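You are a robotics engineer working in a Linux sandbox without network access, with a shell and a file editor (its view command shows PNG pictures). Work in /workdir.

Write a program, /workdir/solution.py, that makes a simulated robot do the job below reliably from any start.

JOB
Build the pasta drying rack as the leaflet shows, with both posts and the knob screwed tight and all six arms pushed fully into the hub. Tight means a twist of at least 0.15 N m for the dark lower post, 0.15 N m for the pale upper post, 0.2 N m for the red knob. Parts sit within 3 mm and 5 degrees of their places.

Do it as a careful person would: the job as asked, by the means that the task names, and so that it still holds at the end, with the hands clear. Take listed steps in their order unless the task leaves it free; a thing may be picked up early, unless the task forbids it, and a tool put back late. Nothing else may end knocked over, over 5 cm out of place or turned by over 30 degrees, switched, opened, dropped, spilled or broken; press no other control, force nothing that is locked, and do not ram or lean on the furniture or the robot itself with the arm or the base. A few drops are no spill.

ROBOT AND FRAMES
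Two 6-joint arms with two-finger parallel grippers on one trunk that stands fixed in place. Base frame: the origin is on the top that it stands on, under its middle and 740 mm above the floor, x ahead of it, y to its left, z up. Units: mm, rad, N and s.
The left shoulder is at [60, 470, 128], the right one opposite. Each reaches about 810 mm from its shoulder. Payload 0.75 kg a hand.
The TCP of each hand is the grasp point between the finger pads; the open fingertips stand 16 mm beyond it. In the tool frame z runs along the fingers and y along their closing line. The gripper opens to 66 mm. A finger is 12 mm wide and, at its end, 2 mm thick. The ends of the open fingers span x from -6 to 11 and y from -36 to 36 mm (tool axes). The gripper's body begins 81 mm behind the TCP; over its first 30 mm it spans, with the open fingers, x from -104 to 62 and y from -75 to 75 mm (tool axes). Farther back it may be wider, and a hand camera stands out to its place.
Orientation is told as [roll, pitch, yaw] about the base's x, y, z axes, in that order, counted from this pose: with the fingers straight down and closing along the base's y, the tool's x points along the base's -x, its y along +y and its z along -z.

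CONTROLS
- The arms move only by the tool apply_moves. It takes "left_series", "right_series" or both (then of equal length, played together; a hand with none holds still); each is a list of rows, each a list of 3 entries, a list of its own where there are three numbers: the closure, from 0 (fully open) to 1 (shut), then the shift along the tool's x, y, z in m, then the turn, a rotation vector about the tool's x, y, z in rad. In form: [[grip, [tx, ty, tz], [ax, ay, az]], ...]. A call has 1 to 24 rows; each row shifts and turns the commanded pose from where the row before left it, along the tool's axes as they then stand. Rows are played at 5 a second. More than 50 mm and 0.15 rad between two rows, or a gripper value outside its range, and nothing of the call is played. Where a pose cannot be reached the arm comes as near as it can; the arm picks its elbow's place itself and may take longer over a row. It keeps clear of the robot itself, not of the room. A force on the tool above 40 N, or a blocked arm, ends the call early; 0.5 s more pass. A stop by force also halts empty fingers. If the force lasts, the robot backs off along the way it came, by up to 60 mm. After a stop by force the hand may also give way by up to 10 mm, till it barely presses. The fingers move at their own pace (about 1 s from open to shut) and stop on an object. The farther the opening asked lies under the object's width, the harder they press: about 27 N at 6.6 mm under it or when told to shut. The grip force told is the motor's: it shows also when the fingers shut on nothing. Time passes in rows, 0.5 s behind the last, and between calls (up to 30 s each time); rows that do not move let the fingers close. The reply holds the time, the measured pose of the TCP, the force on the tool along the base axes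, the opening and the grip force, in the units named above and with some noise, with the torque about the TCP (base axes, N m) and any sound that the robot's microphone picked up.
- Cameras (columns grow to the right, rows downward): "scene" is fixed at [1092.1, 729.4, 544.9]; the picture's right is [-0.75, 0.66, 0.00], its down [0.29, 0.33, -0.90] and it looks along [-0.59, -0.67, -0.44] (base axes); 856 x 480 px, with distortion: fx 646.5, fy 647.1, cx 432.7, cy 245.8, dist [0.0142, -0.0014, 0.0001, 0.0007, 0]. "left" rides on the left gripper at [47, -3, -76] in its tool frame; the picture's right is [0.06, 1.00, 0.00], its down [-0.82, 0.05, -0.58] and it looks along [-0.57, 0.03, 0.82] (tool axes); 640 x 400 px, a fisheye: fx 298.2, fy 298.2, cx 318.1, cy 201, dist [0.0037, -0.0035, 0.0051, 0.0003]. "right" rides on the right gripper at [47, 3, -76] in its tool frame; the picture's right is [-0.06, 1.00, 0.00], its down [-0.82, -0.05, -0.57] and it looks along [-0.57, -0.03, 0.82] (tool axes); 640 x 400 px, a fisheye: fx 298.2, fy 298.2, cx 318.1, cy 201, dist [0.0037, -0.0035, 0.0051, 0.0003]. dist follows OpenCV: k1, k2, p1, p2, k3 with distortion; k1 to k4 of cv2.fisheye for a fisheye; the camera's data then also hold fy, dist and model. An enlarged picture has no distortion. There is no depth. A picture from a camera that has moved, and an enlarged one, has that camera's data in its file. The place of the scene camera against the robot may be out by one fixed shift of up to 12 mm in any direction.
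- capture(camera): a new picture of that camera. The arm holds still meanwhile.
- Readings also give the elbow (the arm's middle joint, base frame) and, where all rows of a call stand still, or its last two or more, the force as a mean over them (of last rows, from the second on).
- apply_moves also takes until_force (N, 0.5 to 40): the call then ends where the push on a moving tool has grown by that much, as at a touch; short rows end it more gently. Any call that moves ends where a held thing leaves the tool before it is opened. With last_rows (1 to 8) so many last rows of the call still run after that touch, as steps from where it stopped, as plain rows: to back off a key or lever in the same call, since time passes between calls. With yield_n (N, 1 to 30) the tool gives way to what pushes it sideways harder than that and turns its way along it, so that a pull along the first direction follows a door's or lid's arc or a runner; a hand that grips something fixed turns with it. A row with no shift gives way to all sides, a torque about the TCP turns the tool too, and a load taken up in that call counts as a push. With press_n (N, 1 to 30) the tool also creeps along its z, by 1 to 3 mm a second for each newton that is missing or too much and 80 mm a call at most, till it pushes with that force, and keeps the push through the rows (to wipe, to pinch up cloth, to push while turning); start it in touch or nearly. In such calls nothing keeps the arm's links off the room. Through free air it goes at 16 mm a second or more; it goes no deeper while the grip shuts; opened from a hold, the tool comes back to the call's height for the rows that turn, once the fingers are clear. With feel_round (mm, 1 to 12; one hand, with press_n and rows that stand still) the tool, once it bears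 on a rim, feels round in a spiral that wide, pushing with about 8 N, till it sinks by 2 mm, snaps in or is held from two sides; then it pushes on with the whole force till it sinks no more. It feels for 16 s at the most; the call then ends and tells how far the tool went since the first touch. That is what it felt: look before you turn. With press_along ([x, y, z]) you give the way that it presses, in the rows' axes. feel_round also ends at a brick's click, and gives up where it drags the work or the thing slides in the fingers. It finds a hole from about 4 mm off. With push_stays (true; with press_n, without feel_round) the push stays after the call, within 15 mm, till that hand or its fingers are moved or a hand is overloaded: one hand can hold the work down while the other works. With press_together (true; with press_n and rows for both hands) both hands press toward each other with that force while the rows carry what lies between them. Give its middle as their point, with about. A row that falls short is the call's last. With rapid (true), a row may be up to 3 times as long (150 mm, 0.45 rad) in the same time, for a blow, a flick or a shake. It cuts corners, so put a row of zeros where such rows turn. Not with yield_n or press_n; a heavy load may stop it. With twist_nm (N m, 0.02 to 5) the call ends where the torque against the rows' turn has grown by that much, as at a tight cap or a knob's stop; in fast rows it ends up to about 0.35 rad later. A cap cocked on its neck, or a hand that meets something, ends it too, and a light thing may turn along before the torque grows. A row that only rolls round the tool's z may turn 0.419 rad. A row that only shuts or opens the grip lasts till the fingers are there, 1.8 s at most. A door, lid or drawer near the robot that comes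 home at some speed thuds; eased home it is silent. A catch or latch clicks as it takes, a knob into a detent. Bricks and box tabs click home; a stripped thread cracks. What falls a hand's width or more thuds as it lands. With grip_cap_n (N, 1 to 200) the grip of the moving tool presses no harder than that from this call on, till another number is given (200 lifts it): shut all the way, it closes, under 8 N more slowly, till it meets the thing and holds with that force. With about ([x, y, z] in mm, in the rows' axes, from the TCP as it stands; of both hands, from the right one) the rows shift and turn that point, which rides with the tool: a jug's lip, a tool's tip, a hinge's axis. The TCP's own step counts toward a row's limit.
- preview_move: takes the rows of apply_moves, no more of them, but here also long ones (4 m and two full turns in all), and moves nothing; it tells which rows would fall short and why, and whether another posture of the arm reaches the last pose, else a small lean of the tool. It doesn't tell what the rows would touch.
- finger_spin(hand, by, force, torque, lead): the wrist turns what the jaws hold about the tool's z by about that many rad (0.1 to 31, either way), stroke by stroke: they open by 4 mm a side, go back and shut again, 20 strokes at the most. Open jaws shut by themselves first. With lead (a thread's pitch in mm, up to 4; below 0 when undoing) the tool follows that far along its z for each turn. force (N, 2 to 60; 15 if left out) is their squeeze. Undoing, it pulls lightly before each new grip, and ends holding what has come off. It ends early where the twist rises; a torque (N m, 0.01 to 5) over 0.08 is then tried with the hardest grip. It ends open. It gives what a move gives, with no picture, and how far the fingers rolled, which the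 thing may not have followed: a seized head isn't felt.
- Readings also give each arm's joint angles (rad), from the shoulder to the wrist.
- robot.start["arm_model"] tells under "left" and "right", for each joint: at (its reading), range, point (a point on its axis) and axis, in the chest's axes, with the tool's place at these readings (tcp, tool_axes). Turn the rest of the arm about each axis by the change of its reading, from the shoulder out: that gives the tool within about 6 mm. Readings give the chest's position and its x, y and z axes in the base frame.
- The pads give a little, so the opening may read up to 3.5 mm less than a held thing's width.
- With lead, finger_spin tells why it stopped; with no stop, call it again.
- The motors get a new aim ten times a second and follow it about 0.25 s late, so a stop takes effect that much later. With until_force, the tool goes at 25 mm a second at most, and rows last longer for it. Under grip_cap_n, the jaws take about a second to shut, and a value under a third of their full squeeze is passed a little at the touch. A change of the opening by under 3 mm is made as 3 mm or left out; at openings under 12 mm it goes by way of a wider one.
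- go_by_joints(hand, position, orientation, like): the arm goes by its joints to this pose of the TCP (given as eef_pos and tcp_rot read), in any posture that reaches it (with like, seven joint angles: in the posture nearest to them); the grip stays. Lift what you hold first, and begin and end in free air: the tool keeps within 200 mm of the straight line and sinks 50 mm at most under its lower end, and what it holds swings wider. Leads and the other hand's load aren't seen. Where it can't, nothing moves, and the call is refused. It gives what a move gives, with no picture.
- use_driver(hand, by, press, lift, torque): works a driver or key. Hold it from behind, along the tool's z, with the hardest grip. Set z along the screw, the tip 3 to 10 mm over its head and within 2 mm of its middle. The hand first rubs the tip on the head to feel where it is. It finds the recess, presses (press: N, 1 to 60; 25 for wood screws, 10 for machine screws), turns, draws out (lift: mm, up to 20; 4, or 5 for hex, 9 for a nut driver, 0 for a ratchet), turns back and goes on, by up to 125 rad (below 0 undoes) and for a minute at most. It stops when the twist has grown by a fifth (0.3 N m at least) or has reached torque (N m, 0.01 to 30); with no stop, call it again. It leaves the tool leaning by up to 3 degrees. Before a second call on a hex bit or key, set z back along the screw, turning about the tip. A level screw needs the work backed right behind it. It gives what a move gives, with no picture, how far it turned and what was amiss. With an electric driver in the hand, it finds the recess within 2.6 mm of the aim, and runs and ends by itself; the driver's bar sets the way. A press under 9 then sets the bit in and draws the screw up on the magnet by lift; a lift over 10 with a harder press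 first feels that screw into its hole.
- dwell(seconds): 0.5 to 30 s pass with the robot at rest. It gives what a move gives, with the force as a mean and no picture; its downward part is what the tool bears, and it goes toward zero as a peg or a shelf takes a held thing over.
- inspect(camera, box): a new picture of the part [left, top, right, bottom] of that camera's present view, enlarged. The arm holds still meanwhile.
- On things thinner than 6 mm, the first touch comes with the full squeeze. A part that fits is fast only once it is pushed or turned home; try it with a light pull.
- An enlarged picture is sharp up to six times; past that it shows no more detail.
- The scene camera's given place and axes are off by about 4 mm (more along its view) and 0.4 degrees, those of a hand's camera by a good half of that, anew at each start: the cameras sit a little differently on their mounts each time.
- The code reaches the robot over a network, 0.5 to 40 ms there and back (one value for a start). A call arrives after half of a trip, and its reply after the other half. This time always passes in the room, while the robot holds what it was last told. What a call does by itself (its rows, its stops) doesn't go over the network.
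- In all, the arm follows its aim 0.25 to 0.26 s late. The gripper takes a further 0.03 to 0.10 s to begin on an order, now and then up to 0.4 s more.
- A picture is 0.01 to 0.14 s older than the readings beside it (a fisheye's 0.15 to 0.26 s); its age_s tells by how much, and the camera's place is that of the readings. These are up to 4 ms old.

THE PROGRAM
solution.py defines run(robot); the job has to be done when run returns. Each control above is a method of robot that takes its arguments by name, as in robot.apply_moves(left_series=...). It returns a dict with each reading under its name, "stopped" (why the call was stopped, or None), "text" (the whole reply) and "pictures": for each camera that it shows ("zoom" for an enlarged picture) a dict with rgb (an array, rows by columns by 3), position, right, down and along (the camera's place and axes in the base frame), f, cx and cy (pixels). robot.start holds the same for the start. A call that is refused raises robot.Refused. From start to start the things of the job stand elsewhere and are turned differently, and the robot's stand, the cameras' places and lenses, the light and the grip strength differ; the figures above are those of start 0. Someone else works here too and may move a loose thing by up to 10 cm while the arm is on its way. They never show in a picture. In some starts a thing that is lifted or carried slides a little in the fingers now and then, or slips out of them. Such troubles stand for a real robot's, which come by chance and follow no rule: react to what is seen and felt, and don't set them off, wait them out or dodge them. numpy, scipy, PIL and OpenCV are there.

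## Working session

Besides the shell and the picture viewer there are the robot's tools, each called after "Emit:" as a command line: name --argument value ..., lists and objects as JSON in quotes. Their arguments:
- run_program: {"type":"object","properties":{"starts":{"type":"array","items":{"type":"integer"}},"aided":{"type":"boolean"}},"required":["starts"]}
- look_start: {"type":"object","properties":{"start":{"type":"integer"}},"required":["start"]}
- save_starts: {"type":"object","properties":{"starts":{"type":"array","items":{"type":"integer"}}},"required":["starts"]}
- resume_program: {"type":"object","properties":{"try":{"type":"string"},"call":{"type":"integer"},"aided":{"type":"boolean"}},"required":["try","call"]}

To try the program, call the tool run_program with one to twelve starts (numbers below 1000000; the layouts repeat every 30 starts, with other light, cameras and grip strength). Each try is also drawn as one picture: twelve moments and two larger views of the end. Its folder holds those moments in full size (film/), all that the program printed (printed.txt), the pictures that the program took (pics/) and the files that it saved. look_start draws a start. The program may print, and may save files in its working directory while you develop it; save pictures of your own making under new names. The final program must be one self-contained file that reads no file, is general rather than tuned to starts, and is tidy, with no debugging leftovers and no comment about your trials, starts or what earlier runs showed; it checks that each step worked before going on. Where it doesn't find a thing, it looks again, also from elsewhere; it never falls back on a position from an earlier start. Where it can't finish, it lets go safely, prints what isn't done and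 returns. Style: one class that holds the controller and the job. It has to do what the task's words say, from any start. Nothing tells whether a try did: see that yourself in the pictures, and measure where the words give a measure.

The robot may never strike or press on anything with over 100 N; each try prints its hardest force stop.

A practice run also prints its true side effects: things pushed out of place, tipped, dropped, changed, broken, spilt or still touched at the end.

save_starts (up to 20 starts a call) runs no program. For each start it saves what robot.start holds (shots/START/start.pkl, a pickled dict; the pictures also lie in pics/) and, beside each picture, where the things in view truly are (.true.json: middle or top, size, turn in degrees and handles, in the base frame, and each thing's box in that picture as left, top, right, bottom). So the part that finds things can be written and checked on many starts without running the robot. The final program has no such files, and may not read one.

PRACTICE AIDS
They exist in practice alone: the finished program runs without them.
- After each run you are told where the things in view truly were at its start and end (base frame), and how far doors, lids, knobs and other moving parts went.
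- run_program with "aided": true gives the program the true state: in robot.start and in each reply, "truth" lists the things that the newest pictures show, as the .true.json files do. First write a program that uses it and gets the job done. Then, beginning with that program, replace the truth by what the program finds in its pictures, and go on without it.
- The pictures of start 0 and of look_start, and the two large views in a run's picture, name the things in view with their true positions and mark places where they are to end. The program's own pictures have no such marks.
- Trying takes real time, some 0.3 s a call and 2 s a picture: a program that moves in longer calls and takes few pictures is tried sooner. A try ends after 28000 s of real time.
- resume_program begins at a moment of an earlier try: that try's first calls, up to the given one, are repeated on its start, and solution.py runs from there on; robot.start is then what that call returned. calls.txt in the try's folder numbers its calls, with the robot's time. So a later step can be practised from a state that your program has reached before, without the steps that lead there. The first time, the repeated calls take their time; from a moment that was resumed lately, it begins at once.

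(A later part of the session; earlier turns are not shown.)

View /workdir/scratch/a.png

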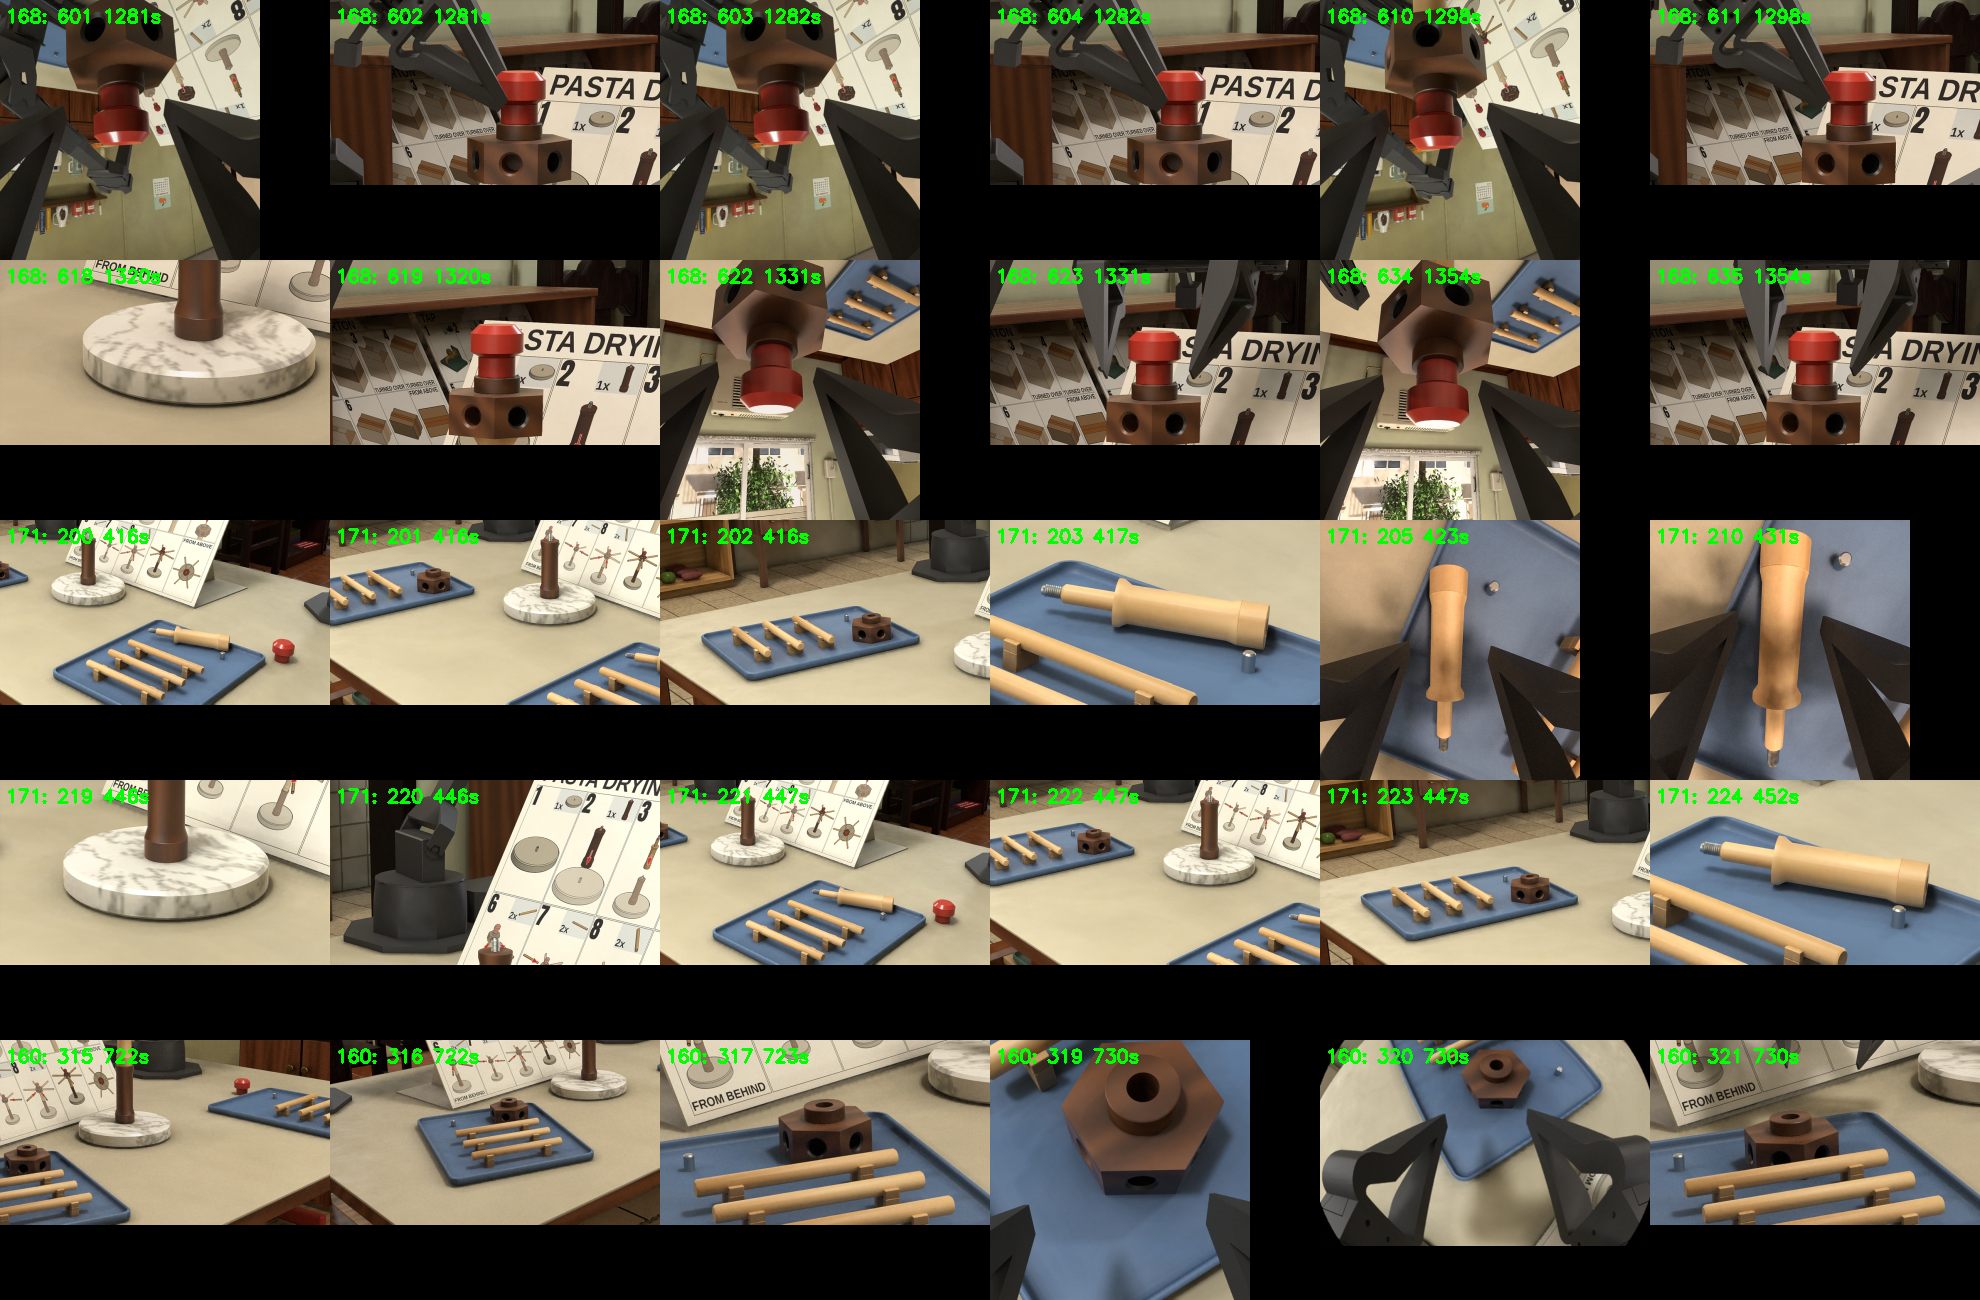

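```bash
cd /workdir && cmp solution.py scratch/final_033.py && echo same && python -c "import ast;t=ast.parse(open('solution.py').read());print([ (type(n).__name__,getattr(n,'name',None)) for n in t.body if isinstance(n,(ast.ClassDef,ast.FunctionDef))])" && wc -l solution.py && grep -nE "open\(|pickle|truth|np\.load|imread|imwrite" solution.py
```

```text
same
[('FunctionDef', 'unit'), ('FunctionDef', 'turn'), ('FunctionDef', 'rotvec'), ('FunctionDef', 'pose'), ('FunctionDef', 'inv'), ('FunctionDef', 'apply'), ('FunctionDef', 'shifted'), ('FunctionDef', 'turned'), ('FunctionDef', 'swing'), ('FunctionDef', 'frame'), ('FunctionDef', 'heading'), ('FunctionDef', 'azimuth'), ('FunctionDef', 'wrap'), ('FunctionDef', 'blend'), ('FunctionDef', 'stud'), ('FunctionDef', 'lathe'), ('FunctionDef', 'part'), ('FunctionDef', 'middle'), ('FunctionDef', 'bound'), ('FunctionDef', 'tray_distance'), ('FunctionDef', 'cylinder_distance'), ('FunctionDef', 'distance'), ('FunctionDef', 'skin'), ('FunctionDef', 'inside'), ('FunctionDef', 'line_points'), ('FunctionDef', 'ring'), ('FunctionDef', 'lathe_outline'), ('FunctionDef', 'hub_outline'), ('FunctionDef', 'tray_outline'), ('FunctionDef', 'leaflet_outline'), ('FunctionDef', 'finger_outline'), ('FunctionDef', 'outline'), ('FunctionDef', 'hidden'), ('FunctionDef', 'make_view'), ('FunctionDef', 'to_pixels'), ('FunctionDef', 'project'), ('FunctionDef', 'in_picture'), ('FunctionDef', 'sample'), ('FunctionDef', 'colour_coordinates'), ('FunctionDef', 'table_colour'), ('FunctionDef', 'read_picture'), ('FunctionDef', 'make_belief'), ('FunctionDef', 'link'), ('FunctionDef', 'chained'), ('FunctionDef', 'blur'), ('FunctionDef', 'reset'), ('FunctionDef', 'place_tool'), ('FunctionDef', 'let_wander'), ('FunctionDef', 'snapshot'), ('FunctionDef', 'restore'),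 ('FunctionDef', 'sensitivity'), ('FunctionDef', 'visible_outline'), ('FunctionDef', 'material_chance'), ('FunctionDef', 'pixel_rows'), ('FunctionDef', 'thinned'), ('FunctionDef', 'search'), ('FunctionDef', 'likeness'), ('FunctionDef', 'agreement'), ('FunctionDef', 'find_edges'), ('FunctionDef', 'solve'), ('FunctionDef', 'rough_fit'), ('FunctionDef', 'fine_fit'), ('FunctionDef', 'fit'), ('FunctionDef', 'confirmed'), ('FunctionDef', 'borne_out'), ('FunctionDef', 'about_y'), ('FunctionDef', 'about_z'), ('FunctionDef', 'make_arm'), ('FunctionDef', 'skeleton'), ('FunctionDef', 'forward'), ('FunctionDef', 'jacobian'), ('FunctionDef', 'inverse'), ('FunctionDef', 'bones'), ('FunctionDef', 'joints_for'), ('FunctionDef', 'true_pose'), ('FunctionDef', 'box_points'), ('FunctionDef', 'finger_points'), ('FunctionDef', 'arm_points'), ('FunctionDef', 'grasps'), ('FunctionDef', 'pinched'), ('FunctionDef', 'pivoted'), ('FunctionDef', 'backed'), ('FunctionDef', 'lifted'), ('FunctionDef', 'spun'), ('FunctionDef', 'cone'), ('FunctionDef', 'seat_poses'), ('FunctionDef', 'ease_at'), ('FunctionDef', 'lying'), ('FunctionDef', 'resting_poses'), ('FunctionDef', 'floor_under'), ('FunctionDef', 'allow_for_rest'), ('FunctionDef', 'unclaimed'), ('FunctionDef', 'sweep'), ('FunctionDef', 'guesses'), ('FunctionDef', 'colour_gain'), ('ClassDef', 'RackBuilder'), ('FunctionDef', 'run')]
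2630 solution.py
```

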